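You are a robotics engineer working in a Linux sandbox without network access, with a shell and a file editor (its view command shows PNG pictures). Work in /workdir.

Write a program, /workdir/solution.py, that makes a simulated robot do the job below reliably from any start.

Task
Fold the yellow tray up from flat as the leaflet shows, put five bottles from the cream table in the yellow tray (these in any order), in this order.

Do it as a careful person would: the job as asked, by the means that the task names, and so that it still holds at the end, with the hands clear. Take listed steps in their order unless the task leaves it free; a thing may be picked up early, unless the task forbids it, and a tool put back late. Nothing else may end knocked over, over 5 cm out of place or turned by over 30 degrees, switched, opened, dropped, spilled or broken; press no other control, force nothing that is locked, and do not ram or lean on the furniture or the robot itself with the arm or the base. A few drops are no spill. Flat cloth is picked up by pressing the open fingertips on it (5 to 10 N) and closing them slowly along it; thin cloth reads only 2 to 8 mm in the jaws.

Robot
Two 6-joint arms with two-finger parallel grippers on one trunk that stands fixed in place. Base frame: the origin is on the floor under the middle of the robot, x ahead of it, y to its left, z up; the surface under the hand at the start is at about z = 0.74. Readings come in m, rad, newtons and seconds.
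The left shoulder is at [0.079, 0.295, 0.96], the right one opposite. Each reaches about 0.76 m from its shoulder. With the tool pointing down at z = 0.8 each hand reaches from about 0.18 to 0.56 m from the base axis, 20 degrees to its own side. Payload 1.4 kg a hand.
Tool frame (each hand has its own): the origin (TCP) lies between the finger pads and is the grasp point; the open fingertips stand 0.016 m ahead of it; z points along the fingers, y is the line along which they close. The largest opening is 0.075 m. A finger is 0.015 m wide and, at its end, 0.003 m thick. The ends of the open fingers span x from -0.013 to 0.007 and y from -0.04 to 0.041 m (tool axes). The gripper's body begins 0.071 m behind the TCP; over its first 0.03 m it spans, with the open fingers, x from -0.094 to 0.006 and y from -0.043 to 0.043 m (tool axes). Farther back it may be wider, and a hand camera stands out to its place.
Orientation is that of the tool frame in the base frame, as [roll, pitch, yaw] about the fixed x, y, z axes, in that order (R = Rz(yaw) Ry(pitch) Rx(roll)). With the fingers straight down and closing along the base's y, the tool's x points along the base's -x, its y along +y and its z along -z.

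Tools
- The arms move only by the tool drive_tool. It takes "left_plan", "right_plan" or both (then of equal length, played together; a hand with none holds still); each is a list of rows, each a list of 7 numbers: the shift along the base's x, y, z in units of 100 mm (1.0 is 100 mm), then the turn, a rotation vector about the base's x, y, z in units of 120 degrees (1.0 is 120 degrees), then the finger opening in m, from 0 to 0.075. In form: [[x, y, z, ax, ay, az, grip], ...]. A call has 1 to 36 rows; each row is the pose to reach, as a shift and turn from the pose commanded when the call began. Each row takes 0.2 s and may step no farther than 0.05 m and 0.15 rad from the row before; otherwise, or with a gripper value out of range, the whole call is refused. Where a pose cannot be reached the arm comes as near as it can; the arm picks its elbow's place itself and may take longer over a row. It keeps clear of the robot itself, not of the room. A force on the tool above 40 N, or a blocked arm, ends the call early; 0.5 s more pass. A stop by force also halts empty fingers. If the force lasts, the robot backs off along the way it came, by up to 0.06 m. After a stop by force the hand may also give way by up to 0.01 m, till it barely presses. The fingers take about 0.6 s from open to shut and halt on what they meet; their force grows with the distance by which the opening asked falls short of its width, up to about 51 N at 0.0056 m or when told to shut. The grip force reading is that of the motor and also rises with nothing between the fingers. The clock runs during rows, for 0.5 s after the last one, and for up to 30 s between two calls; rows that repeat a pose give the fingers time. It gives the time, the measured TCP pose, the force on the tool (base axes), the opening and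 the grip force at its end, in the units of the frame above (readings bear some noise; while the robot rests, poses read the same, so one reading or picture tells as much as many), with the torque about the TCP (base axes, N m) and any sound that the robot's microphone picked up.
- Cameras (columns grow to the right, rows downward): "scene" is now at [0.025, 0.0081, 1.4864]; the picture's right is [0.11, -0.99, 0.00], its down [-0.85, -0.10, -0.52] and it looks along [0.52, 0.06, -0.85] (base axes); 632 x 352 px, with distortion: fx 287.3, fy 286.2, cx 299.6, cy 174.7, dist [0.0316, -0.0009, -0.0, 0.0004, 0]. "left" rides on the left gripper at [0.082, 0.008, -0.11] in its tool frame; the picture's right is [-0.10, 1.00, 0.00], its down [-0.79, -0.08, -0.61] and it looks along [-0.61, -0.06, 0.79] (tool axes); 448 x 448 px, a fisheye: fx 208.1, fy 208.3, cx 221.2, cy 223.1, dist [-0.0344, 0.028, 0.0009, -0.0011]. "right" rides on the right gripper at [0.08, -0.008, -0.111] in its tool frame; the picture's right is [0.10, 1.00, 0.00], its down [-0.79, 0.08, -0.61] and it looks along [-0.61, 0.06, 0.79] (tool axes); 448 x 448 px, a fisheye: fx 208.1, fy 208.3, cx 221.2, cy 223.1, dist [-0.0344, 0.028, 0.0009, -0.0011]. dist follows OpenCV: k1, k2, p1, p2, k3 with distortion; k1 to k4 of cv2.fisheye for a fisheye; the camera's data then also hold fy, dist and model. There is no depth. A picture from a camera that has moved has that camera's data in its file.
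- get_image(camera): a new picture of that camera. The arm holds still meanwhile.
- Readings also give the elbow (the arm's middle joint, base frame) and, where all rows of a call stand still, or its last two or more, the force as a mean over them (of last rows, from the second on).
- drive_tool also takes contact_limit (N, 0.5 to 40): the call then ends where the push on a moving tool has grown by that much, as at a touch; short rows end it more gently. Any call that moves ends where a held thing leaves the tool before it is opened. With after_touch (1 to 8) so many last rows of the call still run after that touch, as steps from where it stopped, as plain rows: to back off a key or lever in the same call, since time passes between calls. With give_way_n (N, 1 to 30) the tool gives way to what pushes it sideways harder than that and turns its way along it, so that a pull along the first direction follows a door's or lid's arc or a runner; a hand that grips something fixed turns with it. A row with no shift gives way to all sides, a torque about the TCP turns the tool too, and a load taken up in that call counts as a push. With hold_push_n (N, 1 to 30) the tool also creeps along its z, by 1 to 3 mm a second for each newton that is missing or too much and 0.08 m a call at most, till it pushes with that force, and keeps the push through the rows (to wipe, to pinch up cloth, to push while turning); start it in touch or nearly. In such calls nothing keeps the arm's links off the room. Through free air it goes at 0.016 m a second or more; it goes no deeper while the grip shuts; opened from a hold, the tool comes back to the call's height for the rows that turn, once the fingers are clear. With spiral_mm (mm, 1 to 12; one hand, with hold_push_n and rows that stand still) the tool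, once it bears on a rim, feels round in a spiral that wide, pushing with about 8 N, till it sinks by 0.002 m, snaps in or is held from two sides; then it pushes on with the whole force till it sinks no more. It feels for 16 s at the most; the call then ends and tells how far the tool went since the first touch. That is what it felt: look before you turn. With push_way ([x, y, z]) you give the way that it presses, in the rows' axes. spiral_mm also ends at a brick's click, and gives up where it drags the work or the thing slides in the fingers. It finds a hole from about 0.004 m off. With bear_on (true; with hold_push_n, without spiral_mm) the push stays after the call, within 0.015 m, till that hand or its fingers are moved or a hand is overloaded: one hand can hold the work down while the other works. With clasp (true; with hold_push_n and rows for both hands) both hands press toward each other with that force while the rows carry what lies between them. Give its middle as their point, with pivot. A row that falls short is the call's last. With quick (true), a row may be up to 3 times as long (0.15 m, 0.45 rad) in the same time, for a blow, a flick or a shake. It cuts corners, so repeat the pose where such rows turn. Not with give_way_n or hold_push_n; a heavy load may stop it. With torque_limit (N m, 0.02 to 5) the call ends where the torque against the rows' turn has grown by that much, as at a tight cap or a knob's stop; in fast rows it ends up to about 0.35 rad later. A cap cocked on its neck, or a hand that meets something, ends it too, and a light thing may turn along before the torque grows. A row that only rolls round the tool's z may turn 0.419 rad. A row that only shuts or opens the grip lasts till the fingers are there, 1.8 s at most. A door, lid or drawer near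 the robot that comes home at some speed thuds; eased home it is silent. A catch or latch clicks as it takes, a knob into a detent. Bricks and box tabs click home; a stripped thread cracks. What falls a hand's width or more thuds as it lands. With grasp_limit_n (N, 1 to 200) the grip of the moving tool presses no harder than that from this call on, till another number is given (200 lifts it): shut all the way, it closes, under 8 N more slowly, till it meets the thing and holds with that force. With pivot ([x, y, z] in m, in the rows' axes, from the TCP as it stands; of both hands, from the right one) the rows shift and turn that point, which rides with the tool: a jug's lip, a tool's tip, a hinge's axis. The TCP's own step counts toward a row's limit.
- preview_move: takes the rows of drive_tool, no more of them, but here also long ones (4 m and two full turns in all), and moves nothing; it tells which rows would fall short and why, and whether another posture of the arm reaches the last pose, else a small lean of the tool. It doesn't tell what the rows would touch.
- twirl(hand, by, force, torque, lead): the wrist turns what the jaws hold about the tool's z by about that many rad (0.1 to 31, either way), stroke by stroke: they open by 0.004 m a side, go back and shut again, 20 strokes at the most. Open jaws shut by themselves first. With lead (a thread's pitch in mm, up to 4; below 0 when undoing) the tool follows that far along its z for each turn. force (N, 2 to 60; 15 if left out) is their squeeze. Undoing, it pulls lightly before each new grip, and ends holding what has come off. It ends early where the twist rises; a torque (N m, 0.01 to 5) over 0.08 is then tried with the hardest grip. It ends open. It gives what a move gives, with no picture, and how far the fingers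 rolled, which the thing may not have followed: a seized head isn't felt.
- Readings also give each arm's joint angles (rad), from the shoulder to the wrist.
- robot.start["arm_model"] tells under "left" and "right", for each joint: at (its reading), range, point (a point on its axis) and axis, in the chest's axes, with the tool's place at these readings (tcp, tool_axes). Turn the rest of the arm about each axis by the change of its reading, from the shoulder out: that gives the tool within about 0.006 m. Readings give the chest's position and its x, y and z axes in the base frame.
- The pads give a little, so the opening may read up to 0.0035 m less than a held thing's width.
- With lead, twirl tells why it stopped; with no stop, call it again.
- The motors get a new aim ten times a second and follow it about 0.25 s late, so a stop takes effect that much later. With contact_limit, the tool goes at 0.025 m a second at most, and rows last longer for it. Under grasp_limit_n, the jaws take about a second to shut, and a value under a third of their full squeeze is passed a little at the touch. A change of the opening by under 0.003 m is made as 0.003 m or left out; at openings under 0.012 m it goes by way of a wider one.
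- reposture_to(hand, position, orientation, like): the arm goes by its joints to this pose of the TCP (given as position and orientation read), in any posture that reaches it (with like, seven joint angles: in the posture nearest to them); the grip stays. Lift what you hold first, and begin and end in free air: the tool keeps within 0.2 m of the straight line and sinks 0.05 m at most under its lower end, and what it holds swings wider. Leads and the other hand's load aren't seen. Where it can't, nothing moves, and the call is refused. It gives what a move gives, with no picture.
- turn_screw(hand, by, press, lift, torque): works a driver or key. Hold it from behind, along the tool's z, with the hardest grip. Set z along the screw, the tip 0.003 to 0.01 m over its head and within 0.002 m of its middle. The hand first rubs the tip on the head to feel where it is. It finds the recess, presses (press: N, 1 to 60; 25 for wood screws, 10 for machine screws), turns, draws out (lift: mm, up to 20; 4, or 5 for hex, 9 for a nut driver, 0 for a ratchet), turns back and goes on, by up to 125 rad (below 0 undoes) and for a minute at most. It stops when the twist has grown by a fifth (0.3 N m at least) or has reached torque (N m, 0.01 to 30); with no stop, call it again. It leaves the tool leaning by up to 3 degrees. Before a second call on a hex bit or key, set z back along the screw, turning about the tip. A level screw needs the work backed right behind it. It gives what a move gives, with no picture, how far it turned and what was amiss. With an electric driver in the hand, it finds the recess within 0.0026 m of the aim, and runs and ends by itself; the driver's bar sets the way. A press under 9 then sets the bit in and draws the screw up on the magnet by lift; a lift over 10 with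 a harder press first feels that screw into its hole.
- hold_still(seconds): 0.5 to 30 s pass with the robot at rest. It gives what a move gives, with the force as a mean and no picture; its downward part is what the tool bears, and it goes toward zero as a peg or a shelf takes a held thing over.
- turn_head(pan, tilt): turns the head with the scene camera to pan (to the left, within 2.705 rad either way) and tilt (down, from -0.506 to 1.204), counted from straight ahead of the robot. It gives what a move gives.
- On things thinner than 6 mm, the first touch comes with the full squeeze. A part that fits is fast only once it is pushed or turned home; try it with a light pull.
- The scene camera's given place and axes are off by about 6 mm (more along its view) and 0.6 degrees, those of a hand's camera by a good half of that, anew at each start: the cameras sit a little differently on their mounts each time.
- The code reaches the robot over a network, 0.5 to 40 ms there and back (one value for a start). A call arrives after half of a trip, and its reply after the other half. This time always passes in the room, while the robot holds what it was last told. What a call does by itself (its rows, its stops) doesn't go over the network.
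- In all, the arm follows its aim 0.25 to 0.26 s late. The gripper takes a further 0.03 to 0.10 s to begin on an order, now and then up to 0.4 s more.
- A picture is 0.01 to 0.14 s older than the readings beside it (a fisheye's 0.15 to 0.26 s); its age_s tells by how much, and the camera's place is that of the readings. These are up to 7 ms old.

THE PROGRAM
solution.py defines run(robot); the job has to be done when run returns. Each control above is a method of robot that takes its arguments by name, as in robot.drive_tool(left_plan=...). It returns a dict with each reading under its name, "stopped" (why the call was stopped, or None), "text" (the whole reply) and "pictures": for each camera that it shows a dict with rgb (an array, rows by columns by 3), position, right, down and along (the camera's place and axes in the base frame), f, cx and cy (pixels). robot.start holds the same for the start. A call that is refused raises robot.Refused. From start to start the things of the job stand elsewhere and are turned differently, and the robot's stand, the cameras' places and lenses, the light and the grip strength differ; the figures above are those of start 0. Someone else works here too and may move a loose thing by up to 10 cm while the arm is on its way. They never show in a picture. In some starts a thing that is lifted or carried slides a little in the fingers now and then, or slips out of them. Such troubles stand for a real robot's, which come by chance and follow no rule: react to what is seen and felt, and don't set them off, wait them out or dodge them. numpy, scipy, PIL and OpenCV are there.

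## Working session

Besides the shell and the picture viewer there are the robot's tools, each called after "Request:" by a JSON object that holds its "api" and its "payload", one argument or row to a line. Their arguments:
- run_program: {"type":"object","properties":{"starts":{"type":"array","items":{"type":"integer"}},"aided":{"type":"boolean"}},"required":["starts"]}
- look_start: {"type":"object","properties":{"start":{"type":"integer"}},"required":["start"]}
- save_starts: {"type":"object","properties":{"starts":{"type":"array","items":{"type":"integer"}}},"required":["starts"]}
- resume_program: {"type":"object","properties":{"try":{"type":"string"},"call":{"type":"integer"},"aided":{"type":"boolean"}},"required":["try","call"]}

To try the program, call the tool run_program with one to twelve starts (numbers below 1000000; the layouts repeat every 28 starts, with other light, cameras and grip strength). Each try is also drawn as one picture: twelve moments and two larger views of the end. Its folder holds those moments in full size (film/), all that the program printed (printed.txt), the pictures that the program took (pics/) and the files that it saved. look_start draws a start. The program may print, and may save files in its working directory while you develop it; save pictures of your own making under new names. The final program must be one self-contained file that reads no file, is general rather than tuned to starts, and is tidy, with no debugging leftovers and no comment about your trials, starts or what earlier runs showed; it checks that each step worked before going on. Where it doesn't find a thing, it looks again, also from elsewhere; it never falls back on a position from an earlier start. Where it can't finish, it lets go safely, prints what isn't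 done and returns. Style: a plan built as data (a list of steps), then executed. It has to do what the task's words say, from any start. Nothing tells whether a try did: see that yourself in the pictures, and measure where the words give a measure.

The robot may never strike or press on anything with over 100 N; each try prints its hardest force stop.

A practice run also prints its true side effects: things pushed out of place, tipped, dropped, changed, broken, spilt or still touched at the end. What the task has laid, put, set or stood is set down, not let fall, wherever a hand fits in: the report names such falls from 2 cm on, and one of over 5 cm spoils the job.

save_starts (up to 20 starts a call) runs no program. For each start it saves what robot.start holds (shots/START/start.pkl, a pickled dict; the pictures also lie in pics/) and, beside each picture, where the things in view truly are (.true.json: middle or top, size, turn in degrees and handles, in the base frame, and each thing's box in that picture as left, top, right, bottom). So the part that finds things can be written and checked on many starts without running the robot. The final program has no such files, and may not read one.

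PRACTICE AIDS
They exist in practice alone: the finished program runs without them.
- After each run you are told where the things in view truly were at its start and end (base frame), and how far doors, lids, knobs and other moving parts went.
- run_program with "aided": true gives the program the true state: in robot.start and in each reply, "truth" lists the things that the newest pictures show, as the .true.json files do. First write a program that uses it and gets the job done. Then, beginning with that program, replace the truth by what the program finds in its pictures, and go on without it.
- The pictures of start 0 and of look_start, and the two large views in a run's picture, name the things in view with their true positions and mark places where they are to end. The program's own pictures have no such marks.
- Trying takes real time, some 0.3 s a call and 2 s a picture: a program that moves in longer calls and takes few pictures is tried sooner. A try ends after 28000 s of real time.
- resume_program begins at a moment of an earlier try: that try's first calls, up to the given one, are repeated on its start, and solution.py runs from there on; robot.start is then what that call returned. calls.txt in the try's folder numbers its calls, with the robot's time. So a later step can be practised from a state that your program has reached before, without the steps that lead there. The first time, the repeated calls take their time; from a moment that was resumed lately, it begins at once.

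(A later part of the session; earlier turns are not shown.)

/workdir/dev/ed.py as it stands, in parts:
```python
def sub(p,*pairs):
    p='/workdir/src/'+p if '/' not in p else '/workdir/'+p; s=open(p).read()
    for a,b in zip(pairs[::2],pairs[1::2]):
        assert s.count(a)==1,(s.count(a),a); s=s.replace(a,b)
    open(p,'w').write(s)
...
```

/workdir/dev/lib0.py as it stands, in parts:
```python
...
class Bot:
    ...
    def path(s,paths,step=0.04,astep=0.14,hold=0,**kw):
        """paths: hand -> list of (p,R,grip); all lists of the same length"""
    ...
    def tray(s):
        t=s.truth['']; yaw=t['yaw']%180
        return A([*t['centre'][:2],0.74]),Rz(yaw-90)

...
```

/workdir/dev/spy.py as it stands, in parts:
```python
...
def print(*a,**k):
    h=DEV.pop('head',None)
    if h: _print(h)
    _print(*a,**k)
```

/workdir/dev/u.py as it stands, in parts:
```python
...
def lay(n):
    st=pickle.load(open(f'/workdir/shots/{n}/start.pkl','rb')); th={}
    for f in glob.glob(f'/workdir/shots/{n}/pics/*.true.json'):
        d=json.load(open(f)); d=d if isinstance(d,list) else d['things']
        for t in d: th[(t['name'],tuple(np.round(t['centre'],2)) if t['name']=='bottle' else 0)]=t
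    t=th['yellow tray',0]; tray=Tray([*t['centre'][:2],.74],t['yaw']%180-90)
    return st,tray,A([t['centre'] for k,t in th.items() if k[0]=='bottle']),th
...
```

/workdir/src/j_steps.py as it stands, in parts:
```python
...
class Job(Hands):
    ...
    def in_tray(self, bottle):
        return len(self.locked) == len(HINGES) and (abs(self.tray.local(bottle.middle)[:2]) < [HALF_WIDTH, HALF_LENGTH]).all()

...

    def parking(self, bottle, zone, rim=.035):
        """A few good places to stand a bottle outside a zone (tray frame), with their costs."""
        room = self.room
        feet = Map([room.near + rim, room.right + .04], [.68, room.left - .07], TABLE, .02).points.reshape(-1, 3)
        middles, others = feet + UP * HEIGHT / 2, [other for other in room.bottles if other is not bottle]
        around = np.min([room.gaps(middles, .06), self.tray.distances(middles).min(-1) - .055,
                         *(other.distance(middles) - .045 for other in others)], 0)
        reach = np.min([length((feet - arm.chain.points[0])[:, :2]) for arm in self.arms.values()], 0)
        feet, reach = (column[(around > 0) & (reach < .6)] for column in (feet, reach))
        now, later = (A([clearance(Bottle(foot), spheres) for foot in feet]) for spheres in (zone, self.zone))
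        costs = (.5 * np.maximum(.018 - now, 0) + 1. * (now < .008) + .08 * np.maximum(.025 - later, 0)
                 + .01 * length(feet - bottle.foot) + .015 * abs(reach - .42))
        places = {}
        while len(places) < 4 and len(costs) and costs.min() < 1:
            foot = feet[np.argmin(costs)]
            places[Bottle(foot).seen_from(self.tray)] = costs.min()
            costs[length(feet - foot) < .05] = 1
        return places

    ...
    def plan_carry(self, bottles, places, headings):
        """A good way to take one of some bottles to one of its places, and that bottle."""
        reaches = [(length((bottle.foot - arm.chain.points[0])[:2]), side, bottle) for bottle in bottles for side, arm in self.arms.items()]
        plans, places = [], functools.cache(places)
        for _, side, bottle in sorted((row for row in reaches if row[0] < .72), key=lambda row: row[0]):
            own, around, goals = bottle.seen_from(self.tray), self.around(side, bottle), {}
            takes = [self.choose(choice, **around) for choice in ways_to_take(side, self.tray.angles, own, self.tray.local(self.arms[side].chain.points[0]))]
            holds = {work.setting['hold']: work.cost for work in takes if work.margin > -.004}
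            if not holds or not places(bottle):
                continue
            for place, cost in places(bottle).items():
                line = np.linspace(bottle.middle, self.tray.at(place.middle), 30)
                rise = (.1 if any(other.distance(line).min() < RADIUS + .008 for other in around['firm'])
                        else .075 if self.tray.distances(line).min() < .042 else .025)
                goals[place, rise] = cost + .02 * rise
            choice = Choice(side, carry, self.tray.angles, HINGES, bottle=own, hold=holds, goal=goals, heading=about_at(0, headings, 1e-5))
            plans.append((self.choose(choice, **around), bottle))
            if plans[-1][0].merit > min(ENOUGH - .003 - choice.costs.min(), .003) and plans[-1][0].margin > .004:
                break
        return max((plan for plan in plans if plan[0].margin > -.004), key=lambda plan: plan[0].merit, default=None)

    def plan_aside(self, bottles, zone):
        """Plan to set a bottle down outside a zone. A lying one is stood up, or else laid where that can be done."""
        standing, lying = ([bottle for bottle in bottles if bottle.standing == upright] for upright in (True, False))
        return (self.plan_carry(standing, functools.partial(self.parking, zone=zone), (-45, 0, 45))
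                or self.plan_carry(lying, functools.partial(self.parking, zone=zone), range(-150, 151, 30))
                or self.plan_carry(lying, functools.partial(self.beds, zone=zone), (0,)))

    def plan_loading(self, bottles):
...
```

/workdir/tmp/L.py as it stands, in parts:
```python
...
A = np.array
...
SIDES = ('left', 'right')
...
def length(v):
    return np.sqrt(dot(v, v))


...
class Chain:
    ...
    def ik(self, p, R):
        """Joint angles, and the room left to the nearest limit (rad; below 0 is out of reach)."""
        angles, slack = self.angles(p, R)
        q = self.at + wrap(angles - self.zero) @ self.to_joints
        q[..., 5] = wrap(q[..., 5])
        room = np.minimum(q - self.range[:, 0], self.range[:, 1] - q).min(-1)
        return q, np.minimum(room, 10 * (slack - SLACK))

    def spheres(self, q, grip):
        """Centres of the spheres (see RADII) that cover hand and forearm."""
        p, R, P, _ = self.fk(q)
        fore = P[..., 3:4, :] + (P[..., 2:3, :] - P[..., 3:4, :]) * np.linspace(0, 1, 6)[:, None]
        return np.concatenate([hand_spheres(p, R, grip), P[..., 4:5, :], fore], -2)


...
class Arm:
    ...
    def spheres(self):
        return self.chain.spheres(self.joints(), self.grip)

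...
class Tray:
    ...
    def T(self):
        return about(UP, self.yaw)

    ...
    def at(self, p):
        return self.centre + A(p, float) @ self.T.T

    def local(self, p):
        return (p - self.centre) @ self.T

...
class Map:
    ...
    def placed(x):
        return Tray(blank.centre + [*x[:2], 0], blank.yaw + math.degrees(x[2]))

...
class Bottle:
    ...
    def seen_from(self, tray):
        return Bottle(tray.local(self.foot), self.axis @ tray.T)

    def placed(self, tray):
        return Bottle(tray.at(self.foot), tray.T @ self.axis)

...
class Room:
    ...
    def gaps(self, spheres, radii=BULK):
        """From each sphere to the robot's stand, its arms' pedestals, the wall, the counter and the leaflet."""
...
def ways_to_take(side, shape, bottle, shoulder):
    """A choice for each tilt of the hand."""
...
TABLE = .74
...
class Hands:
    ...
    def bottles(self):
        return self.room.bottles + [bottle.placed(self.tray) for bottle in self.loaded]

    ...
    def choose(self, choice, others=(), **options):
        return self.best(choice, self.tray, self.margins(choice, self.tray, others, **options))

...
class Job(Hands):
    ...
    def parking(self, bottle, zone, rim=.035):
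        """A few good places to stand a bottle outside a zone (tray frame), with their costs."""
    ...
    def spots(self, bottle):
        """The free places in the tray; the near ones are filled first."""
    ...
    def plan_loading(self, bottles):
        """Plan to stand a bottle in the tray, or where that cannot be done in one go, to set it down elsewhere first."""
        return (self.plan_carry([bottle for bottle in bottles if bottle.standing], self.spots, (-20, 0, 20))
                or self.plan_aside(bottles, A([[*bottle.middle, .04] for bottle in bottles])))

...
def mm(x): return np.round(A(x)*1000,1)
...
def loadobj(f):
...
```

```bash
cd /workdir && cat src/b_kin.py src/g_room.py; cat dev/u.py; tail -30 runs/100_start163/out.txt | cut -c1-250
```

```text
# ---------------------------------------------------------------- the arms' kinematics and bulk

JOINTS = [0, 1, 3, 4, 5, 6]
SLACK = .007            # reach left unused: with a straight elbow the joints' friction reads as a great force
# Spheres (x, y, z, radius) that cover a finger, y counted outward from its pad, and the rest of a hand.
FINGER = A([(x, y, z, r) for z, y, r, xs in (
    (14.5, .7, 1.5, (6, 0, -5)), (8, 1.5, 2.5, (5, -3, -11)), (0, 2.5, 3.5, (4, -7, -17)),
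    (-14, 4.5, 6, (2, -13, -28)), (-32, 8, 9, (-1, -22, -42)), (-52, 14, 15, (-6, -30, -55, -80))) for x in xs]) / 1000
PALM = A([(x, y, -78, 20) for x in (-10, -45, -80) for y in (-28, 0, 28)]
         + [(-44, 0, z, 33) for z in (-110, -140, -170, -200)]
         + [(25, 0, -120, 14), (52, 0, -120, 14), (82, 0, -115, 26)]) / 1000
HAND = 2 * len(FINGER) + len(PALM)
RADII = np.r_[FINGER[:, 3], FINGER[:, 3], PALM[:, 3], .048, [.042] * 6]


def hand_spheres(p, R, grip):
    half = np.broadcast_to(A(grip, float) / 2, p.shape[:-1])[..., None, None]
    finger = FINGER[:, :3] + half * Y
    local = np.concatenate([finger, finger * [1, -1, 1], PALM[:, :3] + 0 * half], -2)
    return p[..., None, :] + local @ np.swapaxes(R, -1, -2)


class Chain:
    """Forward and inverse kinematics of one arm; all methods take stacks of poses too."""

    def __init__(self, model, origin, axes):
        self.at = A(model['at'])[JOINTS]
        self.range = A(model['range'])[JOINTS]
        self.points = origin + A(model['point'])[JOINTS] @ axes
        self.axes = unit(A(model['axis'])[JOINTS] @ axes)
        self.tcp = origin + A(model['tcp']) @ axes
        self.R = square((A(model['tool_axes']) @ axes).T)
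        self.skew = A([np.cross(np.eye(3), axis) for axis in self.axes])
        P = self.points
        wrist = P[5] + self.axes[5] * ((P[4] - P[5]) @ self.axes[5])
        self.wrist = self.R.T @ (wrist - self.tcp)
        self.links = [np.linalg.norm(a - b) for a, b in ((P[1], P[2]), (P[2], P[3]), (P[3], wrist))]
        self.shoulder = np.hypot(*(P[1] - P[0])[:2]), P[1][2]
        self.zero = self.angles(self.tcp, self.R)[0]
        slopes = wrap(self.angles(*self.fk(self.at + .01 * np.eye(6))[:2])[0] - self.zero) / .01
        self.to_joints = np.linalg.inv(np.round(slopes))

    def fk(self, q):
        """Tool place and axes, and each joint's point and axis."""
        q = A(q, float) - self.at
        R, t, points, axes = np.eye(3), np.zeros(3), [], []
        for i, K in enumerate(self.skew):
            points.append(R @ self.points[i] + t)
            axes.append(R @ self.axes[i])
            a = q[..., i, None, None]
            R = R @ (np.eye(3) + np.sin(a) * K + (1 - np.cos(a)) * (K @ K))
            t = points[-1] - R @ self.points[i]
        return (R @ self.tcp + t, R @ self.R,
                np.stack(np.broadcast_arrays(*points), -2), np.stack(np.broadcast_arrays(*axes), -2))

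    def angles(self, p, R):
        """The posture as plain geometric angles, and how much reach is left."""
        upper, fore, drop = self.links
        w = p + R @ self.wrist - self.points[0]
        heading = np.arctan2(w[..., 1], w[..., 0])
        out = np.stack([np.cos(heading), np.sin(heading), 0 * heading], -1)
        side, z = np.cross(UP, out), R[..., :, 2]
        pitch = np.arctan2(dot(z, out), -z[..., 2])
        r = dot(w, out) - drop * np.sin(pitch) - self.shoulder[0]
        h = w[..., 2] + self.points[0][2] + drop * np.cos(pitch) - self.shoulder[1]
        d = np.hypot(r, h)
        a = np.arccos(np.clip((upper ** 2 + d ** 2 - fore ** 2) / (2 * upper * d), -1, 1))
        b = np.arccos(np.clip((fore ** 2 + d ** 2 - upper ** 2) / (2 * fore * d), -1, 1))
        ahead = unit(np.cross(z, side))
        roll = np.arctan2(dot(R[..., :, 1], ahead), -dot(R[..., :, 0], ahead))
        rise = np.arctan2(h, r)
        return np.stack([heading, rise + a, rise - b, pitch, np.arcsin(np.clip(dot(z, side), -1, 1)), roll], -1), upper + fore - d

    def ik(self, p, R):
        """Joint angles, and the room left to the nearest limit (rad; below 0 is out of reach)."""
        angles, slack = self.angles(p, R)
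        q = self.at + wrap(angles - self.zero) @ self.to_joints
        q[..., 5] = wrap(q[..., 5])
        room = np.minimum(q - self.range[:, 0], self.range[:, 1] - q).min(-1)
        return q, np.minimum(room, 10 * (slack - SLACK))

    def spheres(self, q, grip):
        """Centres of the spheres (see RADII) that cover hand and forearm."""
        p, R, P, _ = self.fk(q)
        fore = P[..., 3:4, :] + (P[..., 2:3, :] - P[..., 3:4, :]) * np.linspace(0, 1, 6)[:, None]
        return np.concatenate([hand_spheres(p, R, grip), P[..., 4:5, :], fore], -2)


def apart(a, b):
    """Least gap between two arms' spheres."""
    squares = dot(a, a)[..., :, None] + dot(b, b)[..., None, :] - 2 * a @ np.swapaxes(b, -1, -2)
    return ((np.sqrt(abs(squares)) - RADII).min(-1) - RADII).min(-1)


# ---------------------------------------------------------------- the bottles

BOTTLES, RADIUS, CAP, HEIGHT, WEIGHT = 5, .019, .015, .076, 1.1
FAINT, CLEAR = .45, .52     # how like a bottle a find has to be to count at all, and to count for more than memory
# Marks on and round a bottle: height, sideways offset, radius, and the three hues there as against the table's.
STRIPES = ((.006, -.36, .06, -.3), (.016, -.18, -.08, -.17), (.025, -.09, -.4, -.33), (.035, .72, .06, -.28),
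           (.042, .5, .54, -.15), (.052, .09, .66, 0))
MARKS = A([(h, w, RADIUS, *hues) for h, *hues in STRIPES for w in (-.014, 0, .014)]
          + [(HEIGHT, w, 0, -.06, -.14, .1) for w in (-.008, 0, .008)]
          + [(h, w, 0, 0, 0, 0) for h in (.005, .028, .048) for w in (-.024, .024)]
          + [(-.007, w, RADIUS, 0, 0, 0) for w in (-.008, .008)])


class Bottle:
    def __init__(self, foot, axis=UP):
        self.foot, self.axis = A(foot, float), A(axis, float)

    @property
    def middle(self):
        return self.foot + self.axis * HEIGHT / 2

    @property
    def standing(self):
        return self.axis[2] > .5

    def seen_from(self, tray):
        return Bottle(tray.local(self.foot), self.axis @ tray.T)

    def placed(self, tray):
        return Bottle(tray.at(self.foot), tray.T @ self.axis)

    def distance(self, points):
        offset = points - self.foot
        along = offset @ self.axis
        out = np.sqrt(abs(dot(offset, offset) - along ** 2)) - np.interp(along, [.06, .07], [RADIUS, CAP])
        return np.hypot(np.maximum(out, 0), np.maximum(np.maximum(along - HEIGHT, -along), 0))


def likeness(cameras, tray, feet, axes):
    """How well the pictures correlate with a bottle at each of these places; near and clear views count most."""
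    total, weights = 0, .02
    for camera in cameras:
        side = unit(np.cross(axes, camera.p - feet))
        height, offset, radius = MARKS.T[:3, :, None]
        points = (feet[:, None] + axes[:, None] * height + side[:, None] * offset
                  + np.cross(side, axes)[:, None] * np.sqrt(np.maximum(radius ** 2 - offset ** 2, 0)))
        pixels, line = camera.project(points), feet + axes * .025 - camera.p
        distance = np.linalg.norm(line, axis=1)
        covered = cast(tray.frames(), camera.p, unit(line)) < distance - RADIUS
        shown = (1 - sample(camera.hidden, pixels, 1, 0))[..., None] + 1e-9
        seen, model = (shown * (hues - (shown * hues).sum(1, keepdims=True) / shown.sum(1, keepdims=True))
                       for hues in (np.stack([sample(hue, pixels) for hue in camera.hues], -1), MARKS[:, 3:]))
        weight = shown.mean((1, 2)) ** 4 * ~covered * np.minimum(.3 / distance, 2) ** 3
        total = total + weight * (seen * model).sum((1, 2)) / np.sqrt(((seen ** 2).sum((1, 2)) + .1) * ((model ** 2).sum((1, 2)) + .1))
        weights = weights + weight
    return total / weights


def refine(bottle, cameras, tray, spans=(.012, .003)):
    """Move a bottle to where it fits the pictures best, and tell how well."""
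    for span in spans:
        shifts = A(list(itertools.product(*[np.linspace(-span, span, 9)] * 2, [0] if bottle.standing else span * A([-900, -450, 0, 450, 900]))))
        axes = Rotation.from_rotvec(np.radians(shifts[:, 2:]) * UP).apply(bottle.axis)
        middles = bottle.middle + shifts * [1, 1, 0]
        scores = likeness(cameras, tray, middles - axes * HEIGHT / 2, axes)
        weight = np.maximum(scores - scores.max() + .04, 0)
        bottle.axis = unit(weight @ axes)
        bottle.foot = weight @ middles / weight.sum() - bottle.axis * HEIGHT / 2
    return scores.max()


# ---------------------------------------------------------------- the room

LEAN = .35              # how far the leaflet leans back at the least, for its height
FINGERS = 2 * len(FINGER)
BACK = np.r_[np.tile(.016 - FINGER[:, 2], 2), np.full(len(RADII) - FINGERS, .1)]    # how far behind the fingertips
BULK = RADII + np.interp(BACK, [0, .03, .1], [0, .002, .008])


class Room:
    """The table's edges, the leaflet and the bottles, as the cameras show them."""

    def __init__(self, tray):
        """Until it is surveyed, the room is taken to be as tight as the blank allows."""
        x, y, self.z = tray.centre
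        self.near, self.left, self.right, self.bottles = x - .1, max(y + .34, .39), y - .34, []
        self.leaflet = np.eye(2), A([x + .14, y - .3, 0]), A([x + .4, y + .3, self.z + .28])

    def gaps(self, spheres, radii=BULK):
        """From each sphere to the robot's stand, its arms' pedestals, the wall, the counter and the leaflet."""
        axes, low, high = self.leaflet
        turned = np.concatenate([spheres[..., :2] @ axes - [LEAN, 0] * np.maximum(spheres[..., 2:] - self.z, 0), spheres[..., 2:]], -1)
        mirrored = np.where([0, 1, 0], abs(spheres), spheres)
        return np.min([box_distance(spheres, [-1, -1, 0], [.158, 1, .865]), self.left + .01 - spheres[..., 1],
                       box_distance(mirrored, [.079, .295, 0], [.079, .295, .96]) - .06,
                       box_distance(spheres, [self.near + .02, -2, 0], [2, self.right - .03, self.z + .13]),
                       box_distance(turned, low, high)], 0) - radii

    def bottle_gaps(self, spheres, radii, firm, loose=None):
        """From each set of spheres to the nearest bottle. Loose ones can be set aside, so they count as a near miss at worst."""
        loose = [bottle for bottle in self.bottles if bottle not in firm] if loose is None else loose
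        return np.min([np.ones(spheres.shape[:-2]), *(np.maximum((bottle.distance(spheres) - radii).min(-1), least)
                                                     for bottles, least in ((firm, -1), (loose, .005)) for bottle in bottles)], 0)

    def find_edges(self, cameras, tray):
        grid = Map(tray.centre[:2] - [.35, .6], tray.centre[:2] + [.2, .6], self.z, .004)
        lights, (x, y, _) = [], tray.centre
        for camera in cameras:
            pixels = camera.project(grid.points)
            useless = (sample(camera.arms, pixels, 1, 0) > 0) | (grown(sample(camera.card, pixels) > .5, 2) > 0)
            lights.append(np.where(useless, np.nan, np.log(sample(camera.light, pixels) + 10)))
        self.near = self.edge(lights[0][::-1, abs(grid.y - y) < .3], grid.x[::-1], x - .08)
        band = (grid.x > self.near + .01) & (grid.x < self.near + .25)
        self.left = self.edge(lights[1][band].T, grid.y, y + .25)
        self.right = self.edge(lights[0][band].T[::-1], grid.y[::-1], y - .25)

    @staticmethod
    def edge(light, places, begin):
        """The first place from begin on where most of a band of the table turns dark."""
        drop = np.ma.masked_invalid(light[:-4] - light[4:])
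        drop = np.ma.median(drop, axis=1).filled(0) * (drop.count(axis=1) >= 5)
        for i in range(np.argmin(abs(places - begin)), len(drop) - 4):
            if drop[i] > .12:
                return places[i + 2 + np.argmax(drop[i:i + 4])]
        raise Trouble('an edge of the table was not found')

    def find_leaflet(self, camera, tray):
        """The leaflet's foot is the strongest straight line a little short of its yellow drawings."""
        grid = Map([tray.centre[0] + .1, self.right], [tray.centre[0] + .55, self.left + .1], self.z, .004)
        drawn = (sample(camera.card, camera.project(grid.points)) > .3) & (grown(grid.draw(tray.outlines()), 4) == 0)
        for bottle in self.bottles:
            drawn &= bottle.distance(camera.p + (grid.points - camera.p) * (1 - .05 / (camera.p[2] - self.z))) > .02
        points = grid.points[cv2.morphologyEx(drawn.astype(np.uint8), cv2.MORPH_OPEN, np.ones((3, 3), np.uint8)) > 0]
        if len(points) < 200:
            raise Trouble('the leaflet was not found')
        lines = []
        for yaw in range(-36, 37, 2):
            axes = about(UP, yaw)
            local = points @ axes
            front = np.percentile(local[:, 0], 1)
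            strip = Map([front - .1, -.13], [front - .004, .13], self.z, .003)
            places = (strip.points + Y * local[local[:, 0] < front + .1, 1].mean()) @ axes.T
            pixels = camera.project(places)
            light = np.log(sample(camera.light, pixels) + 10)
            profile = np.stack([light, 3 * sample(camera.yellow, pixels) / np.exp(light)])
            usable = (grown(sample(camera.card, pixels) > .2, 2) + sample(camera.hidden, pixels, 1, 0) == 0) & (tray.distances(places).min(-1) > .012)
            step = abs(np.median((profile[:, 2:] - profile[:, :-2]) * (usable[2:] & usable[:-2]), axis=2)).sum(0)
            lines.append((step.max(), strip.x[1 + np.argmax(step)], axes))
        _, front, axes = max(lines, key=lambda line: line[0])
        eye, local = camera.p @ axes, points @ axes
        upright = eye + (local - eye) * ((front + .03 - eye[0]) / (local[:, 0] - eye[0]))[:, None]
        low, high = np.percentile(upright[:, 1], [1, 99])
        self.leaflet = axes[:2, :2], A([front - .008, low - .025, 0]), A([front + .15, high + .04, self.z + .28])

    def find_bottles(self, cameras, tray):
        """Look for bottles, standing or lying, wherever something red shows; give them with their likeness."""
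        grid = Map([self.near, self.right], [self.near + .6, self.left], self.z, .005)
        reds = [sample(camera.hues[0], camera.project(grid.points + .032 * UP), np.nan) for camera in cameras]
        places = grid.points[grown(np.any([red > np.nanmedian(red) + .35 for red in reds], 0), 4) > 0]
        found = {}
        if not len(places):
            return found
        poses = [(places, UP)] + [(places[::3] + UP * RADIUS - axis * HEIGHT / 2, axis)
                                  for axis in (swing(X, heading, Y) for heading in range(0, 360, 20))]
        feet, axes = np.concatenate([p for p, _ in poses]), np.concatenate([np.broadcast_to(a, p.shape) for p, a in poses])
        possible = np.all([tray.distances(feet + axes * h).min(-1) > .01 for h in (.02, .04, .06)], 0)
        scores = likeness(cameras, tray, feet, axes) * possible - .15 * (axes[:, 2] < .5)
        while scores.max() > (FAINT if len(found) < BOTTLES else .65):
            bottle = Bottle(feet[np.argmax(scores)], axes[np.argmax(scores)])
            found[bottle] = refine(bottle, cameras, tray, (.005,))
            scores[np.min([bottle.distance(feet + axes * h) for h in (.015, .03, .06)], 0) < .014] = 0
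        return found
import sys,pickle,json,glob,os
exec(open('/workdir/tmp/L.py').read())
def lay(n):
    st=pickle.load(open(f'/workdir/shots/{n}/start.pkl','rb')); th={}
    for f in glob.glob(f'/workdir/shots/{n}/pics/*.true.json'):
        d=json.load(open(f)); d=d if isinstance(d,list) else d['things']
        for t in d: th[(t['name'],tuple(np.round(t['centre'],2)) if t['name']=='bottle' else 0)]=t
    t=th['yellow tray',0]; tray=Tray([*t['centre'][:2],.74],t['yaw']%180-90)
    return st,tray,A([t['centre'] for k,t in th.items() if k[0]=='bottle']),th
def tile(ims,cols,sc=1):
    while len(ims)%cols: ims.append(ims[0]*0)
    im=np.vstack([np.hstack(ims[i:i+cols]) for i in range(0,len(ims),cols)]); cv2.imwrite('/workdir/tmp/m.png',cv2.resize(im,None,fx=sc,fy=sc,interpolation=cv2.INTER_AREA))
def topview(cam,room,tray,b=()):
    m=Map([.15,tray.centre[1]-.47],[.9,tray.centre[1]+.47],.74,.003); px=cam.project(m.points).astype(np.float32)
    im=cv2.remap(cam.rgb,px[...,0],px[...,1],cv2.INTER_LINEAR)[:,:,::-1].copy(); f=lambda p:tuple(int(v) for v in ((A(p[:2])-m.low)/m.cell)[::-1])
    cv2.rectangle(im,f([room.near,room.right]),f([1,room.left]),(255,0,0),1)
    R,lo,hi=room.leaflet; cv2.polylines(im,[A([f(R@A(p)) for p in((lo[0],lo[1]),(lo[0],hi[1]),(hi[0],hi[1]),(hi[0],lo[1]))])],True,(0,0,255),1)
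    for p in b: cv2.circle(im,f(p),2,(255,0,255),-1)
    for o in room.bottles: cv2.circle(im,f(o.middle),7,(0,255,0) if o.standing else (0,0,255),1)
    return im[::-1,::-1].copy()
def get(f):
    d=loadobj(f); d['cams']=[fat(c) for c in d['cams']]; return d
def overlay(cam,tray,r=3,dots=True):
    im=cam.rgb[:,:,::-1].copy(); k=1; o=0
    if not cam.fisheye:
        x0,y0=np.clip(cam.project(tray.centre).astype(int)-100,0,[432,152]); im=cv2.resize(im[y0:y0+200,x0:x0+200],(448,448),interpolation=cv2.INTER_CUBIC); k=448/200; o=A([x0,y0])-.5+.5/k
    e=Edges(cam,tray.frames(),r)
    if dots:
        for p,f,off in zip(cam.project(e.points),e.found,e.off): cv2.circle(im,tuple(((p-o)*k*16).astype(int).tolist()),16,(255,0,0) if f and abs(off)<1.5 else (0,0,255),-1,shift=4)
    return im
class Fake:
    def __init__(s,st): s.start=st
def runs(pat='*'): return sorted(glob.glob(f'/workdir/runs/{pat}'),key=lambda s:(int(os.path.basename(s).split('_')[0]),s))
   go 403 lag [-1.3 -1.4 -4.6] f [ 0.2  0.2 -0. ] w 0.0515 
CHECKPOINT 16 call 403
## 17 put bottle 4 in the tray t=1067.8
 > 403 left carry {'hold': [-62.42, 42.0, 0.0, 0.068], 'goal': ([0.027, 0.064, 0.003], 'S', 0.1), 'heading': 0.0} m2 [ 0.461 -0.166] 
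   go 407 lag [-2.  -1.7  1.7] f [ 0.3  0.1 -0. ] w 0.0685 
   go 408 lag [-1.1 -2.2 -0.8] f [-0.6  1.1  1.2] w 0.037 
   go 409 lag [ 0.4 -0.5  0.9] f [-0.7 -0.   1.6] w 0.037 
  fit 410 OK [[77, 60]] moved [0.7 4.8] -0.2  | 
   go 411 lag [-6.9  0.2 -6.8] f [-0.7  0.1  0. ] w 0.037 
   go 412 lag [-0.8  0.5 -1.2] f [-0.2  0.   0.5] w 0.052 
CHECKPOINT 17 call 412
## 18 put bottle 5 in the tray t=1098.1
!! TROUBLE 18 call 412 no way was found to move a bottle | w+=90 e++=90 e+-=90 w-=90 e-+=90 e--=90 o+=90 t+=90 i+=90 o-=90 t-=90 i-=90 | w+=89 w-=91 e++=90 e-+=90 o+=89 t+=92 i+=87 e+-=90 e--=90 o-=89 t-=94 i-=85
  fit 416 OK [[90, 69], [110, 93], [136, 91]] moved [2.7 1. ] -0.2  | 
  bottles [[0.69, 0.02], [0.44, 0.23], [0.49, 0.1]]
  loaded [[-27.0, 58.0], [-27.0, -64.0], [27.0, 64.0], [30.0, -66.0]]
## 18 put bottle 5 in the tray t=1103.1
!! TROUBLE 18 call 416 no way was found to move a bottle | w+=90 e++=90 e+-=90 w-=90 e-+=90 e--=90 o+=90 t+=90 i+=90 o-=90 t-=90 i-=90 | w+=89 w-=91 e++=90 e-+=90 o+=89 t+=92 i+=87 e+-=90 e--=90 o-=89 t-=94 i-=85
  fit 419 OK [[90, 68], [110, 93], [136, 91]] moved [0.4 0. ] -0.1  | 
  bottles [[0.69, 0.02], [0.44, 0.23], [0.49, 0.1]]
  loaded [[-27.0, 58.0], [-27.0, -64.0], [27.0, 64.0], [30.0, -66.0]]
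## 18 put bottle 5 in the tray t=1103.1
!! TROUBLE 18 call 419 no way was found to move a bottle | w+=90 e++=90 e+-=90 w-=90 e-+=90 e--=90 o+=90 t+=90 i+=90 o-=90 t-=90 i-=90 | w+=89 w-=91 e++=90 e-+=90 o+=89 t+=92 i+=87 e+-=90 e--=90 o-=89 t-=94 i-=85
  fit 422 OK [[90, 68], [110, 91], [136, 91]] moved [ 0.2 -0. ] 0.1  | 
  bottles [[0.7, 0.02], [0.44, 0.23], [0.49, 0.1]]
  loaded [[-27.0, 58.0], [-27.0, -64.0], [27.0, 64.0], [30.0, -66.0]]
## 18 put bottle 5 in the tray t=1103.1
!! TROUBLE 18 call 422 no way was found to move a bottle | w+=90 e++=90 e+-=90 w-=90 e-+=90 e--=90 o+=90 t+=90 i+=90 o-=90 t-=90 i-=90 | w+=89 w-=91 e++=90 e-+=90 o+=89 t+=92 i+=87 e+-=90 e--=90 o-=89 t-=94 i-=85
GAVE UP
cpu 173 s
```

```bash
cd /workdir && ./mk3.sh dev/z3.py && cat > dev/q60.py <<'E'
exec(open('/workdir/dev/u.py').read())
import sys
j,d=loadobj('/workdir/runs/100_start163/ck_17.pkl')
print([b.foot.round(3) for b in j.room.bottles], j.tray.centre.round(3), j.tray.yaw)
print(j.room.leaflet, j.room.near,j.room.left,j.room.right)
b=j.room.bottles[0]
for side in SIDES:
    arm=j.arms[side]
    print(side, length((b.foot-arm.chain.points[0])[:2]), arm.chain.points[0], arm.chain.links, arm.chain.shoulder, arm.chain.wrist)
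    own,around=b.seen_from(j.tray), j.around(side,b)
    for ch in ways_to_take(side,j.tray.angles,own,j.tray.local(arm.chain.points[0])):
        w=j.choose(ch,**around)
        q,room=arm.chain.ik(j.tray.at(ch.p),j.tray.T@ch.R)
        i=np.argmax(room.min(1))
        print(w.setting['hold'],mm(w.margin),'| best reach',ch.settings[i]['hold'],room[i].round(3),'own',mm(ch.own[i]), mm(j.room.gaps(arm.chain.spheres(q[i],ch.grip[i])).min()))
E
python3 dev/q60.py; sed -n 1,150p src/j_steps.py
```

```text
[array([0.694, 0.02 , 0.74 ])] [0.462 0.166 0.74 ] -5.038980678522751
(array([[1., 0.],
       [0., 1.]]), array([ 0.7528, -0.1406,  0.    ]), array([0.9108, 0.2948, 1.02  ])) 0.3487895676446262 0.5757159418065865 -0.20828405819341422
left 0.6928016340665449 [0.0601 0.3    0.9192] [np.float64(0.2640295627638732), np.float64(0.25227194163374494), np.float64(0.07402532974736116)] (np.float64(0.020024984795000474), np.float64(0.9601)) [-0.044   0.     -0.1662]
(np.float64(71.15989949178369), 0, 0, 0.068) -178.0 | best reach (np.float64(71.15989949178369), 0, 0, 0.068) [-1.78  -1.714 -1.678] own 52.0 143.0
(np.float64(-12.840100508216313), 15, 0, 0.068) -154.4 | best reach (np.float64(-12.840100508216313), 15, 0, 0.068) [-1.544 -1.475 -1.436] own 50.0 127.0
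(np.float64(-12.840100508216313), 30, 0, 0.068) -91.2 | best reach (np.float64(-12.840100508216313), 30, 0, 0.068) [-0.912 -0.844 -0.809] own 34.8 96.3
(np.float64(-12.840100508216313), 42, 0, 0.068) -42.4 | best reach (np.float64(-12.840100508216313), 42, 0, 0.068) [-0.424 -0.366 -0.341] own 8.8 73.6
(np.float64(-12.840100508216313), 50, 0, 0.068) -12.2 | best reach (np.float64(-12.840100508216313), 50, 0, 0.068) [-0.122 -0.076 -0.061] own -0.8 48.9
(np.float64(-24.840100508216313), 57, 0, 0.068) 2.5 | best reach (np.float64(-12.840100508216313), 57, 0, 0.068) [0.117 0.149 0.152] own -1.0 48.5
right 0.7096367959357525 [ 0.0599 -0.3     0.9192] [np.float64(0.26399305011417545), np.float64(0.2522088867256124), np.float64(0.07396890279265339)] (np.float64(0.02004719471835401), np.float64(0.9601)) [-0.044   0.     -0.1663]
(np.float64(121.80182990564869), 0, 0, 0.068) -194.6 | best reach (np.float64(121.80182990564869), 0, 0, 0.068) [-1.946 -1.881 -1.846] own 52.0 59.7
(np.float64(37.80182990564869), 15, 0, 0.068) -170.9 | best reach (np.float64(37.80182990564869), 15, 0, 0.068) [-1.709 -1.642 -1.604] own 50.0 93.4
(np.float64(37.80182990564869), 30, 0, 0.068) -107.7 | best reach (np.float64(37.80182990564869), 30, 0, 0.068) [-1.077 -1.011 -0.977] own 47.1 91.5
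(np.float64(37.80182990564869), 42, 0, 0.068) -59.0 | best reach (np.float64(37.80182990564869), 42, 0, 0.068) [-0.59  -0.534 -0.509] own 39.9 80.7
(np.float64(37.80182990564869), 50, 0, 0.068) -28.9 | best reach (np.float64(37.80182990564869), 50, 0, 0.068) [-0.289 -0.244 -0.23 ] own 20.0 56.3
(np.float64(37.80182990564869), 57, 0, 0.068) -5.0 | best reach (np.float64(37.80182990564869), 57, 0, 0.068) [-0.05  -0.02  -0.017] own 2.5 41.8


# ---------------------------------------------------------------- the steps of the job

SPOTS = [(-.027, .064), (-.027, -.064), (0, 0), (.027, .064), (.027, -.064)]
SPARE_SPOTS = list(itertools.product((-.036, 0, .036), (-.07, -.035, 0, .035, .07)))


def swept(works=(), trays=()):
    """The low spheres (x, y, z, radius) of some works and of the tray at some places, where no bottle may stand."""
    spheres = [np.c_[work.spheres.reshape(-1, 3), np.tile(BULK, len(work.spheres))] for work in works]
    for tray in trays:
        spheres += [np.insert(tray.rim(), 3, .008, 1), np.insert(tray.at(np.outer([-.05, 0, .05], Y)), 3, .06, 1)]
    spheres = np.concatenate(spheres)
    return spheres[spheres[:, 2] - spheres[:, 3] < TABLE + HEIGHT + .012]


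def clearance(bottle, zone):
    return (bottle.distance(zone[:, :3]) - zone[:, 3]).min(initial=1)


class Job(Hands):
    """The work on the tray and the bottles. Each step looks at what it has done, and raises Trouble if that fell short."""

    def __init__(self, robot):
        super().__init__(robot)
        self.hold, self.stage = None, None          # the work by which a hand holds the tray, and for what stage
        self.zone = np.zeros((0, 4))                # what the folding is expected to sweep
        self.handled = None                         # the bottle last gone for, whose old place is not to be trusted
        self.pans = itertools.cycle((0., .4, -.3))  # where to turn the head when the survey fails

    # ---- taking stock

    def survey(self):
        """Find the blank, learn the arms' errors from views of it, and map the table."""
        if self.surveyed:
            return
        self.tray = self.find_blank()
        self.go_home()
        before = self.tray = self.find_blank()
        self.calibrate()
        after = self.find_blank()
        if np.linalg.norm(after.centre - before.centre) > .006 or abs(after.yaw - before.yaw) > 2:
            raise Trouble('the blank was moved')
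        cameras, centre = [self.rig.picture(name) for name in ('scene', *SIDES)], self.tray.centre
        if not self.fit(cameras):
            raise Trouble('the cameras disagree about the blank')
        for camera in cameras:
            camera.p = camera.p + centre - self.tray.centre
        self.tray.centre = centre
        self.rig.scene = cameras[0].p, cameras[0].R
        self.room.find_edges(cameras, self.tray)
        self.room.bottles = list(self.room.find_bottles(cameras, self.tray))
        self.room.find_leaflet(cameras[0], self.tray)
        self.surveyed = True
        if len(self.room.bottles) < BOTTLES:
            self.search()

    def find_blank(self):
        camera, blank = self.rig.picture('scene'), Tray(UP * TABLE, 0)
        if locate(blank, camera, range(-88, 90, 4)) < .25:
            raise Trouble('the blank was not found')
        track(blank, [camera])
        self.room = Room(blank)
        return blank

    def inspect(self):
        """With both hands out of the way, find the tray, its shape and the bottles anew."""
        self.let_go()
        cameras = [self.rig.picture(name) for name in ('scene', *SIDES)]
        places = [(camera.p, camera.R) for camera in cameras]
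        if not self.fit(cameras, self.unsure):
            for camera, place in zip(cameras, places):
                camera.p, camera.R = place
            locate(self.tray, cameras[0], self.tray.yaw + np.arange(-60, 61, 4))
            if not self.fit(cameras, self.unsure):
                raise Trouble('the tray was not made out')
        self.count_bottles(cameras)

    def recover(self):
        """Look again after a mishap; an end that is rolled in but not latched may have sprung open."""
        if self.surveyed:
            self.unsure |= {('outer', e) for e in (1, -1) if self.tray.angles['top', e] > CURLED} - self.locked
            self.inspect()
        else:
            self.rig.turn_head(next(self.pans))

    def in_tray(self, bottle):
        return len(self.locked) == len(HINGES) and (abs(self.tray.local(bottle.middle)[:2]) < [HALF_WIDTH, HALF_LENGTH]).all()

    def count_bottles(self, cameras):
        """Find the bottles, of which some known ones may be hidden by now, and tell which stand where they were put in the tray."""
        found = self.room.find_bottles(cameras, self.tray)
        hidden = {known: CLEAR + .01 * likeness(cameras, self.tray, known.foot[None], known.axis[None])[0] for known in self.bottles()
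                  if known is not self.handled and all(bottle.distance(known.middle) > .01 for bottle in found)}
        bottles = sorted([*found, *hidden], key={**found, **hidden}.get, reverse=True)[:max(BOTTLES, len(found))]
        stayed = [bottle for bottle in bottles if bottle.standing and self.in_tray(bottle)
                  and any(put.distance(self.tray.local(bottle.middle)) < .005 for put in self.loaded)]
        self.room.bottles = [bottle for bottle in bottles if bottle not in stayed]
        self.loaded = [bottle.seen_from(self.tray) for bottle in stayed]

    def search(self):
        """Look for bottles from above the tray too, with each hand that gets there."""
        self.inspect()
        cameras = [self.rig.picture(name) for name in ('scene', *SIDES)]
        for side, arm in self.arms.items():
            ahead = bearing(self.tray.centre - arm.chain.points[0])
            with contextlib.suppress(Trouble):
                self.travel(side, Way(self.tray.centre - swing(X, ahead, Y) * .02 + UP * .13, aimed(ahead, 5), OPEN))
                cameras.append(self.rig.picture(side))
            self.go_home()
        self.fit(cameras)
        self.count_bottles(cameras)

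    def let_go(self):
        """Open each hand, draw it back along its fingers and take it home; one that is hindered tries again after the other."""
        for side in sorted(SIDES, key=lambda side: bool(self.hold) and side == self.hold.side) * 2:
            arm = self.arms[side]
            with contextlib.suppress(Trouble):
                if self.free(side, arm.spheres()[None])[0] < .01 and arm.point()[2] < TABLE + .075:
                    here = Way(arm.point(), arm.pose()[1], arm.grip)
                    self.rig.move(side, let_off(here, min(max(arm.width + .02, .03), OPEN)), .015, grasp_limit_n=200)
                self.rest(side)
        if self.tray.angles['wall', -1] > 60 and not self.locked:
            self.tray.angles['wall', -1] = springback(100)
            self.unsure.discard(('wall', -1))
        self.hold = self.stage = None
        self.go_home()

    # ---- preparing a move

    def begin(self, choice):
        """Choose how to do a move, go to its start and look from there."""
        other = [self.arms[OTHER[choice.side]].spheres()]
        work = self.choose(choice, other, firm=self.room.bottles)
        if work.margin < -.004 or any(clearance(bottle, swept([work])) < -.002 for bottle in self.room.bottles):
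            zone = swept([self.choose(choice, other)], [self.tray])
            self.inspect()
            self.make_room(zone)
            raise Trouble(f'the {work.side} hand had no room to {work.script.__name__.replace("_", " ")}')
        self.approach(work)
        return work

    def approach(self, work):
        if not self.hold:
            self.rest(OTHER[work.side], work.spheres)
        self.travel(work.side, self.tray.place(work.phases(self.tray)['near'])[0])
        self.look(work.side)

    def play(self, work, *phases, step=.012, **options):<string>:2182: DeprecationWarning: Pickle, copy, and deepcopy support will be removed from itertools in Python 3.14.
```

```bash
cd /workdir && cat > dev/q61.py <<'E'
exec(open('/workdir/dev/u.py').read())
import sys
j,d=loadobj('/workdir/runs/100_start163/ck_17.pkl')
b=j.room.bottles[0]
print('spots',[(p.foot,c) for p,c in j.spots(b).items()])
zone=A([[*b.middle,.04]])
print('parking',[(p.placed(j.tray).foot.round(3),round(c,4)) for p,c in j.parking(b,zone).items()])
oc=j.choose
def spy(choice,*a,**k):
    w=oc(choice,*a,**k)
    if choice.script is carry:
        arm=j.arms[choice.side]
        q,room=arm.chain.ik(j.tray.at(choice.p),j.tray.T@choice.R)
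        for i,s in enumerate(choice.settings):
            sp=arm.chain.spheres(q[i],choice.grip[i])
            print(choice.side,np.round(s['hold'],3),s['goal'][0].placed(j.tray).foot.round(2),s['goal'][1],s['heading'],'reach',mm(room[i].min()/10),np.argmin(room[i]),'own',mm(choice.own[i]),'room',mm(j.room.gaps(sp).min()), 'q',q[i][np.argmin(room[i])].round(2))
    return w
j.choose=spy
print(j.plan_loading(j.room.bottles))
print(j.arms['left'].chain.range.T.round(2))
E
python3 dev/q61.py 2>&1 | grep -v Deprec
```

```text
spots [(array([0.   , 0.   , 0.003]), 0.0)]
parking [(array([ 0.444, -0.128,  0.74 ]), np.float64(0.0029)), (array([ 0.424, -0.068,  0.74 ]), np.float64(0.003)), (array([ 0.484, -0.088,  0.74 ]), np.float64(0.0032)), (array([ 0.484, -0.168,  0.74 ]), np.float64(0.0032))]
left [-24.84   57.      0.      0.068] [0.46 0.17 0.74] 0.1 -20 reach 7.1 4 own 2.5 room 43.0 q [ 0.4   1.16  0.71  0.28  1.47 -0.07]
left [-24.84   57.      0.      0.068] [0.46 0.17 0.74] 0.1 0 reach 7.1 4 own 2.5 room 43.0 q [ 0.4   1.16  0.71  0.28  1.47 -0.07]
left [-24.84   57.      0.      0.068] [0.46 0.17 0.74] 0.1 20 reach 7.1 4 own 2.5 room 43.0 q [ 0.4   1.16  0.71  0.28  1.47 -0.07]
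left [-24.84   57.      0.      0.068] [ 0.44 -0.13  0.74] 0.025 -45 reach 10.3 21 own -20.1 room 43.0 q [ 0.4   1.18  0.76  0.22  1.47 -0.07]
left [-24.84   57.      0.      0.068] [ 0.44 -0.13  0.74] 0.025 0 reach 10.3 21 own -20.4 room 43.0 q [ 0.4   1.18  0.76  0.22  1.47 -0.07]
left [-24.84   57.      0.      0.068] [ 0.44 -0.13  0.74] 0.025 45 reach -81.2 15 own 2.5 room 14.7 q [1.04 1.4  0.24 1.76 2.54 1.88]
left [-24.84   57.      0.      0.068] [ 0.42 -0.07  0.74] 0.025 -45 reach 10.3 21 own -23.2 room 43.0 q [ 0.4   1.18  0.76  0.22  1.47 -0.07]
left [-24.84   57.      0.      0.068] [ 0.42 -0.07  0.74] 0.025 0 reach 10.3 21 own -24.0 room 43.0 q [ 0.4   1.18  0.76  0.22  1.47 -0.07]
left [-24.84   57.      0.      0.068] [ 0.42 -0.07  0.74] 0.025 45 reach -20.9 15 own -10.4 room 16.1 q [1.02 1.38 0.24 1.74 2.55 1.83]
left [-24.84   57.      0.      0.068] [ 0.48 -0.09  0.74] 0.025 -45 reach 10.3 21 own -24.0 room 43.0 q [ 0.4   1.18  0.76  0.22  1.47 -0.07]
left [-24.84   57.      0.      0.068] [ 0.48 -0.09  0.74] 0.025 0 reach 10.3 21 own -24.0 room 43.0 q [ 0.4   1.18  0.76  0.22  1.47 -0.07]
left [-24.84   57.      0.      0.068] [ 0.48 -0.09  0.74] 0.025 45 reach -59.8 15 own -7.1 room 29.1 q [0.95 1.39 0.24 1.63 2.56 1.71]
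left [-24.84   57.      0.      0.068] [ 0.48 -0.17  0.74] 0.025 -45 reach 10.3 21 own -23.2 room 26.4 q [ 0.4   1.18  0.76  0.22  1.47 -0.07]
left [-24.84   57.      0.      0.068] [ 0.48 -0.17  0.74] 0.025 0 reach 10.3 21 own -13.6 room 11.1 q [ 0.4   1.18  0.76  0.22  1.47 -0.07]
left [-24.84   57.      0.      0.068] [ 0.48 -0.17  0.74] 0.025 45 reach -133.1 15 own 2.5 room 14.1 q [1.02 1.41 0.24 1.71 2.55 1.84]
None
[[-2.58 -1.54  0.03 -1.54  0.03 -2.06]
 [ 3.02  2.06  3.05  1.54  3.11  2.06]]
```

```bash
cd /workdir && cp -r src src_100 && python3 - <<'E'
import sys; sys.path.insert(0,'dev')
from ed import *
sub('src/j_steps.py',
"def parking(self, bottle, zone, rim=.035):", "def parking(self, bottle, zone, rim=.035, count=4):",
"while len(places) < 4 and", "while len(places) < count and",
"""                goals[place, rise] = cost + .02 * rise
""","""                goals.update({(place, .1): cost + .01, (place, rise): cost + .02 * rise})
""",
"""        return (self.plan_carry(standing, functools.partial(self.parking, zone=zone), (-45, 0, 45))
                or self.plan_carry(lying, functools.partial(self.parking, zone=zone), range(-150, 151, 30))
                or self.plan_carry(lying, functools.partial(self.beds, zone=zone), (0,)))
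""","""        few, many = (functools.partial(self.parking, zone=zone, count=count) for count in (4, 24))
        return (self.plan_carry(standing, few, (-45, 0, 45)) or self.plan_carry(standing, many, range(-50, 51, 20))
                or self.plan_carry(lying, few, range(-150, 151, 30))
                or self.plan_carry(lying, functools.partial(self.beds, zone=zone), (0,)))
""")
E
cat dev/ed.py; diff src_100/j_steps.py src/j_steps.py; ./mk3.sh dev/z3.py
cat > dev/q62.py <<'E'
exec(open('/workdir/dev/u.py').read())
import sys,time,copy
def sim(j,foot,verbose=False):
    keep=list(j.loaded); j.room.bottles=[Bottle([*foot,TABLE])]; j.zone=j.zone[:0]; log=[]
    for _ in range(6):
        plan=j.plan_loading(j.room.bottles)
        if not plan: log.append('FAIL'); break
        w,b=plan; t=w.setting['goal'][0].placed(j.tray)
        log.append(f"{w.side[0]}{w.setting['hold'][1]}m{mm(w.margin):.0f}"+('IN' if j.in_tray(t) else f"({t.foot[0]:.2f},{t.foot[1]:.2f})"))
        if j.in_tray(t): break
        j.room.bottles=[t]
    j.loaded=keep
    return ' '.join(log)
if __name__=='__main__':
    j,d=loadobj('/workdir/runs/100_start163/ck_17.pkl')
    for x in (.66,.68,.694,.71):
        for y in (-.05,.02,.1,.2):
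            t=time.time(); print(x,y,sim(j,(x,y)),round(time.time()-t,1),flush=True)
E
python3 dev/q62.py 2>&1 | grep -v Deprec
```

```text
def sub(p,*pairs):
    p='/workdir/src/'+p if '/' not in p else '/workdir/'+p; s=open(p).read()
    for a,b in zip(pairs[::2],pairs[1::2]):
        assert s.count(a)==1,(s.count(a),a); s=s.replace(a,b)
    open(p,'w').write(s)
def cut(p,a,b,new):
    p='/workdir/src/'+p if '/' not in p else '/workdir/'+p; s=open(p).read(); assert s.count(a)==1,(s.count(a),a)
    i=s.index(a); j=s.index(b,i+1) if b else len(s); open(p,'w').write(s[:i]+new+s[j:])
422c422
<     def parking(self, bottle, zone, rim=.035):
---
>     def parking(self, bottle, zone, rim=.035, count=4):
435c435
<         while len(places) < 4 and len(costs) and costs.min() < 1:
---
>         while len(places) < count and len(costs) and costs.min() < 1:
482c482
<                 goals[place, rise] = cost + .02 * rise
---
>                 goals.update({(place, .1): cost + .01, (place, rise): cost + .02 * rise})
492,493c492,494
<         return (self.plan_carry(standing, functools.partial(self.parking, zone=zone), (-45, 0, 45))
<                 or self.plan_carry(lying, functools.partial(self.parking, zone=zone), range(-150, 151, 30))
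---
>         few, many = (functools.partial(self.parking, zone=zone, count=count) for count in (4, 24))
>         return (self.plan_carry(standing, few, (-45, 0, 45)) or self.plan_carry(standing, many, range(-50, 51, 20))
>                 or self.plan_carry(lying, few, range(-150, 151, 30))
0.66 -0.05 r50m8(0.44,-0.13) l30m-1IN 1.9
0.66 0.02 r57m2(0.42,-0.09) l30m-1IN 1.4
0.66 0.1 l50m4(0.38,-0.03) l15m4IN 1.4
0.66 0.2 l50m8(0.60,0.27) l30m-1IN 1.1
0.68 -0.05 r50m8(0.44,-0.13) l30m-1IN 1.3
0.68 0.02 r57m2(0.42,-0.09) l30m-1IN 1.5
0.68 0.1 l50m6(0.38,-0.03) l15m4IN 1.4
0.68 0.2 l50m8(0.54,0.33) l15m4IN 1.0
0.694 -0.05 r57m2(0.44,-0.13) l30m-1IN 1.2
0.694 0.02 l57m2(0.44,-0.13) l30m-1IN 1.4
0.694 0.1 l50m7(0.48,0.35) l15m4IN 0.9
0.694 0.2 l50m8(0.54,0.33) l15m4IN 1.1
0.71 -0.05 r57m2(0.44,-0.13) l30m-1IN 1.0
0.71 0.02 FAIL 3.0
0.71 0.1 l57m2(0.48,0.35) l15m4IN 1.0
0.71 0.2 l50m6(0.54,0.33) l15m4IN 0.9
```

```bash
cd /workdir && cat > dev/q63.py <<'E'
exec(open('/workdir/dev/u.py').read())
rows=[]
for n in range(28):
    st,tray,B,th=lay(n)
    for b in B:
        rows.append((min(np.hypot(b[0]-.06,b[1]-y) for y in (.3,-.3)),n,b[:2].round(3), np.hypot(*b[:2])))
rows.sort(key=lambda r:-r[0])
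for r in rows[:14]: print(round(r[0],3),r[1],r[2],round(r[3],3))
print(len(rows), max(r[2][0] for r in rows), max(r[3] for r in rows))
E
python3 dev/q63.py 2>&1 | grep -v Deprec
```

```text
0.68 23 [0.682 0.025] 0.682
0.677 20 [0.728 0.407] 0.834
0.667 26 [ 0.663 -0.014] 0.663
0.663 27 [ 0.713 -0.188] 0.737
0.642 25 [0.679 0.47 ] 0.826
0.641 14 [ 0.693 -0.197] 0.72
0.627 26 [0.67  0.447] 0.805
0.625 9 [ 0.67  -0.165] 0.69
0.62 20 [ 0.635 -0.069] 0.639
0.616 25 [0.669 0.395] 0.777
0.609 14 [0.662 0.394] 0.77
0.609 24 [0.666 0.359] 0.757
0.603 23 [0.639 0.47 ] 0.793
0.591 8 [ 0.65  -0.265] 0.702
140 0.728 0.8340461617920197
```

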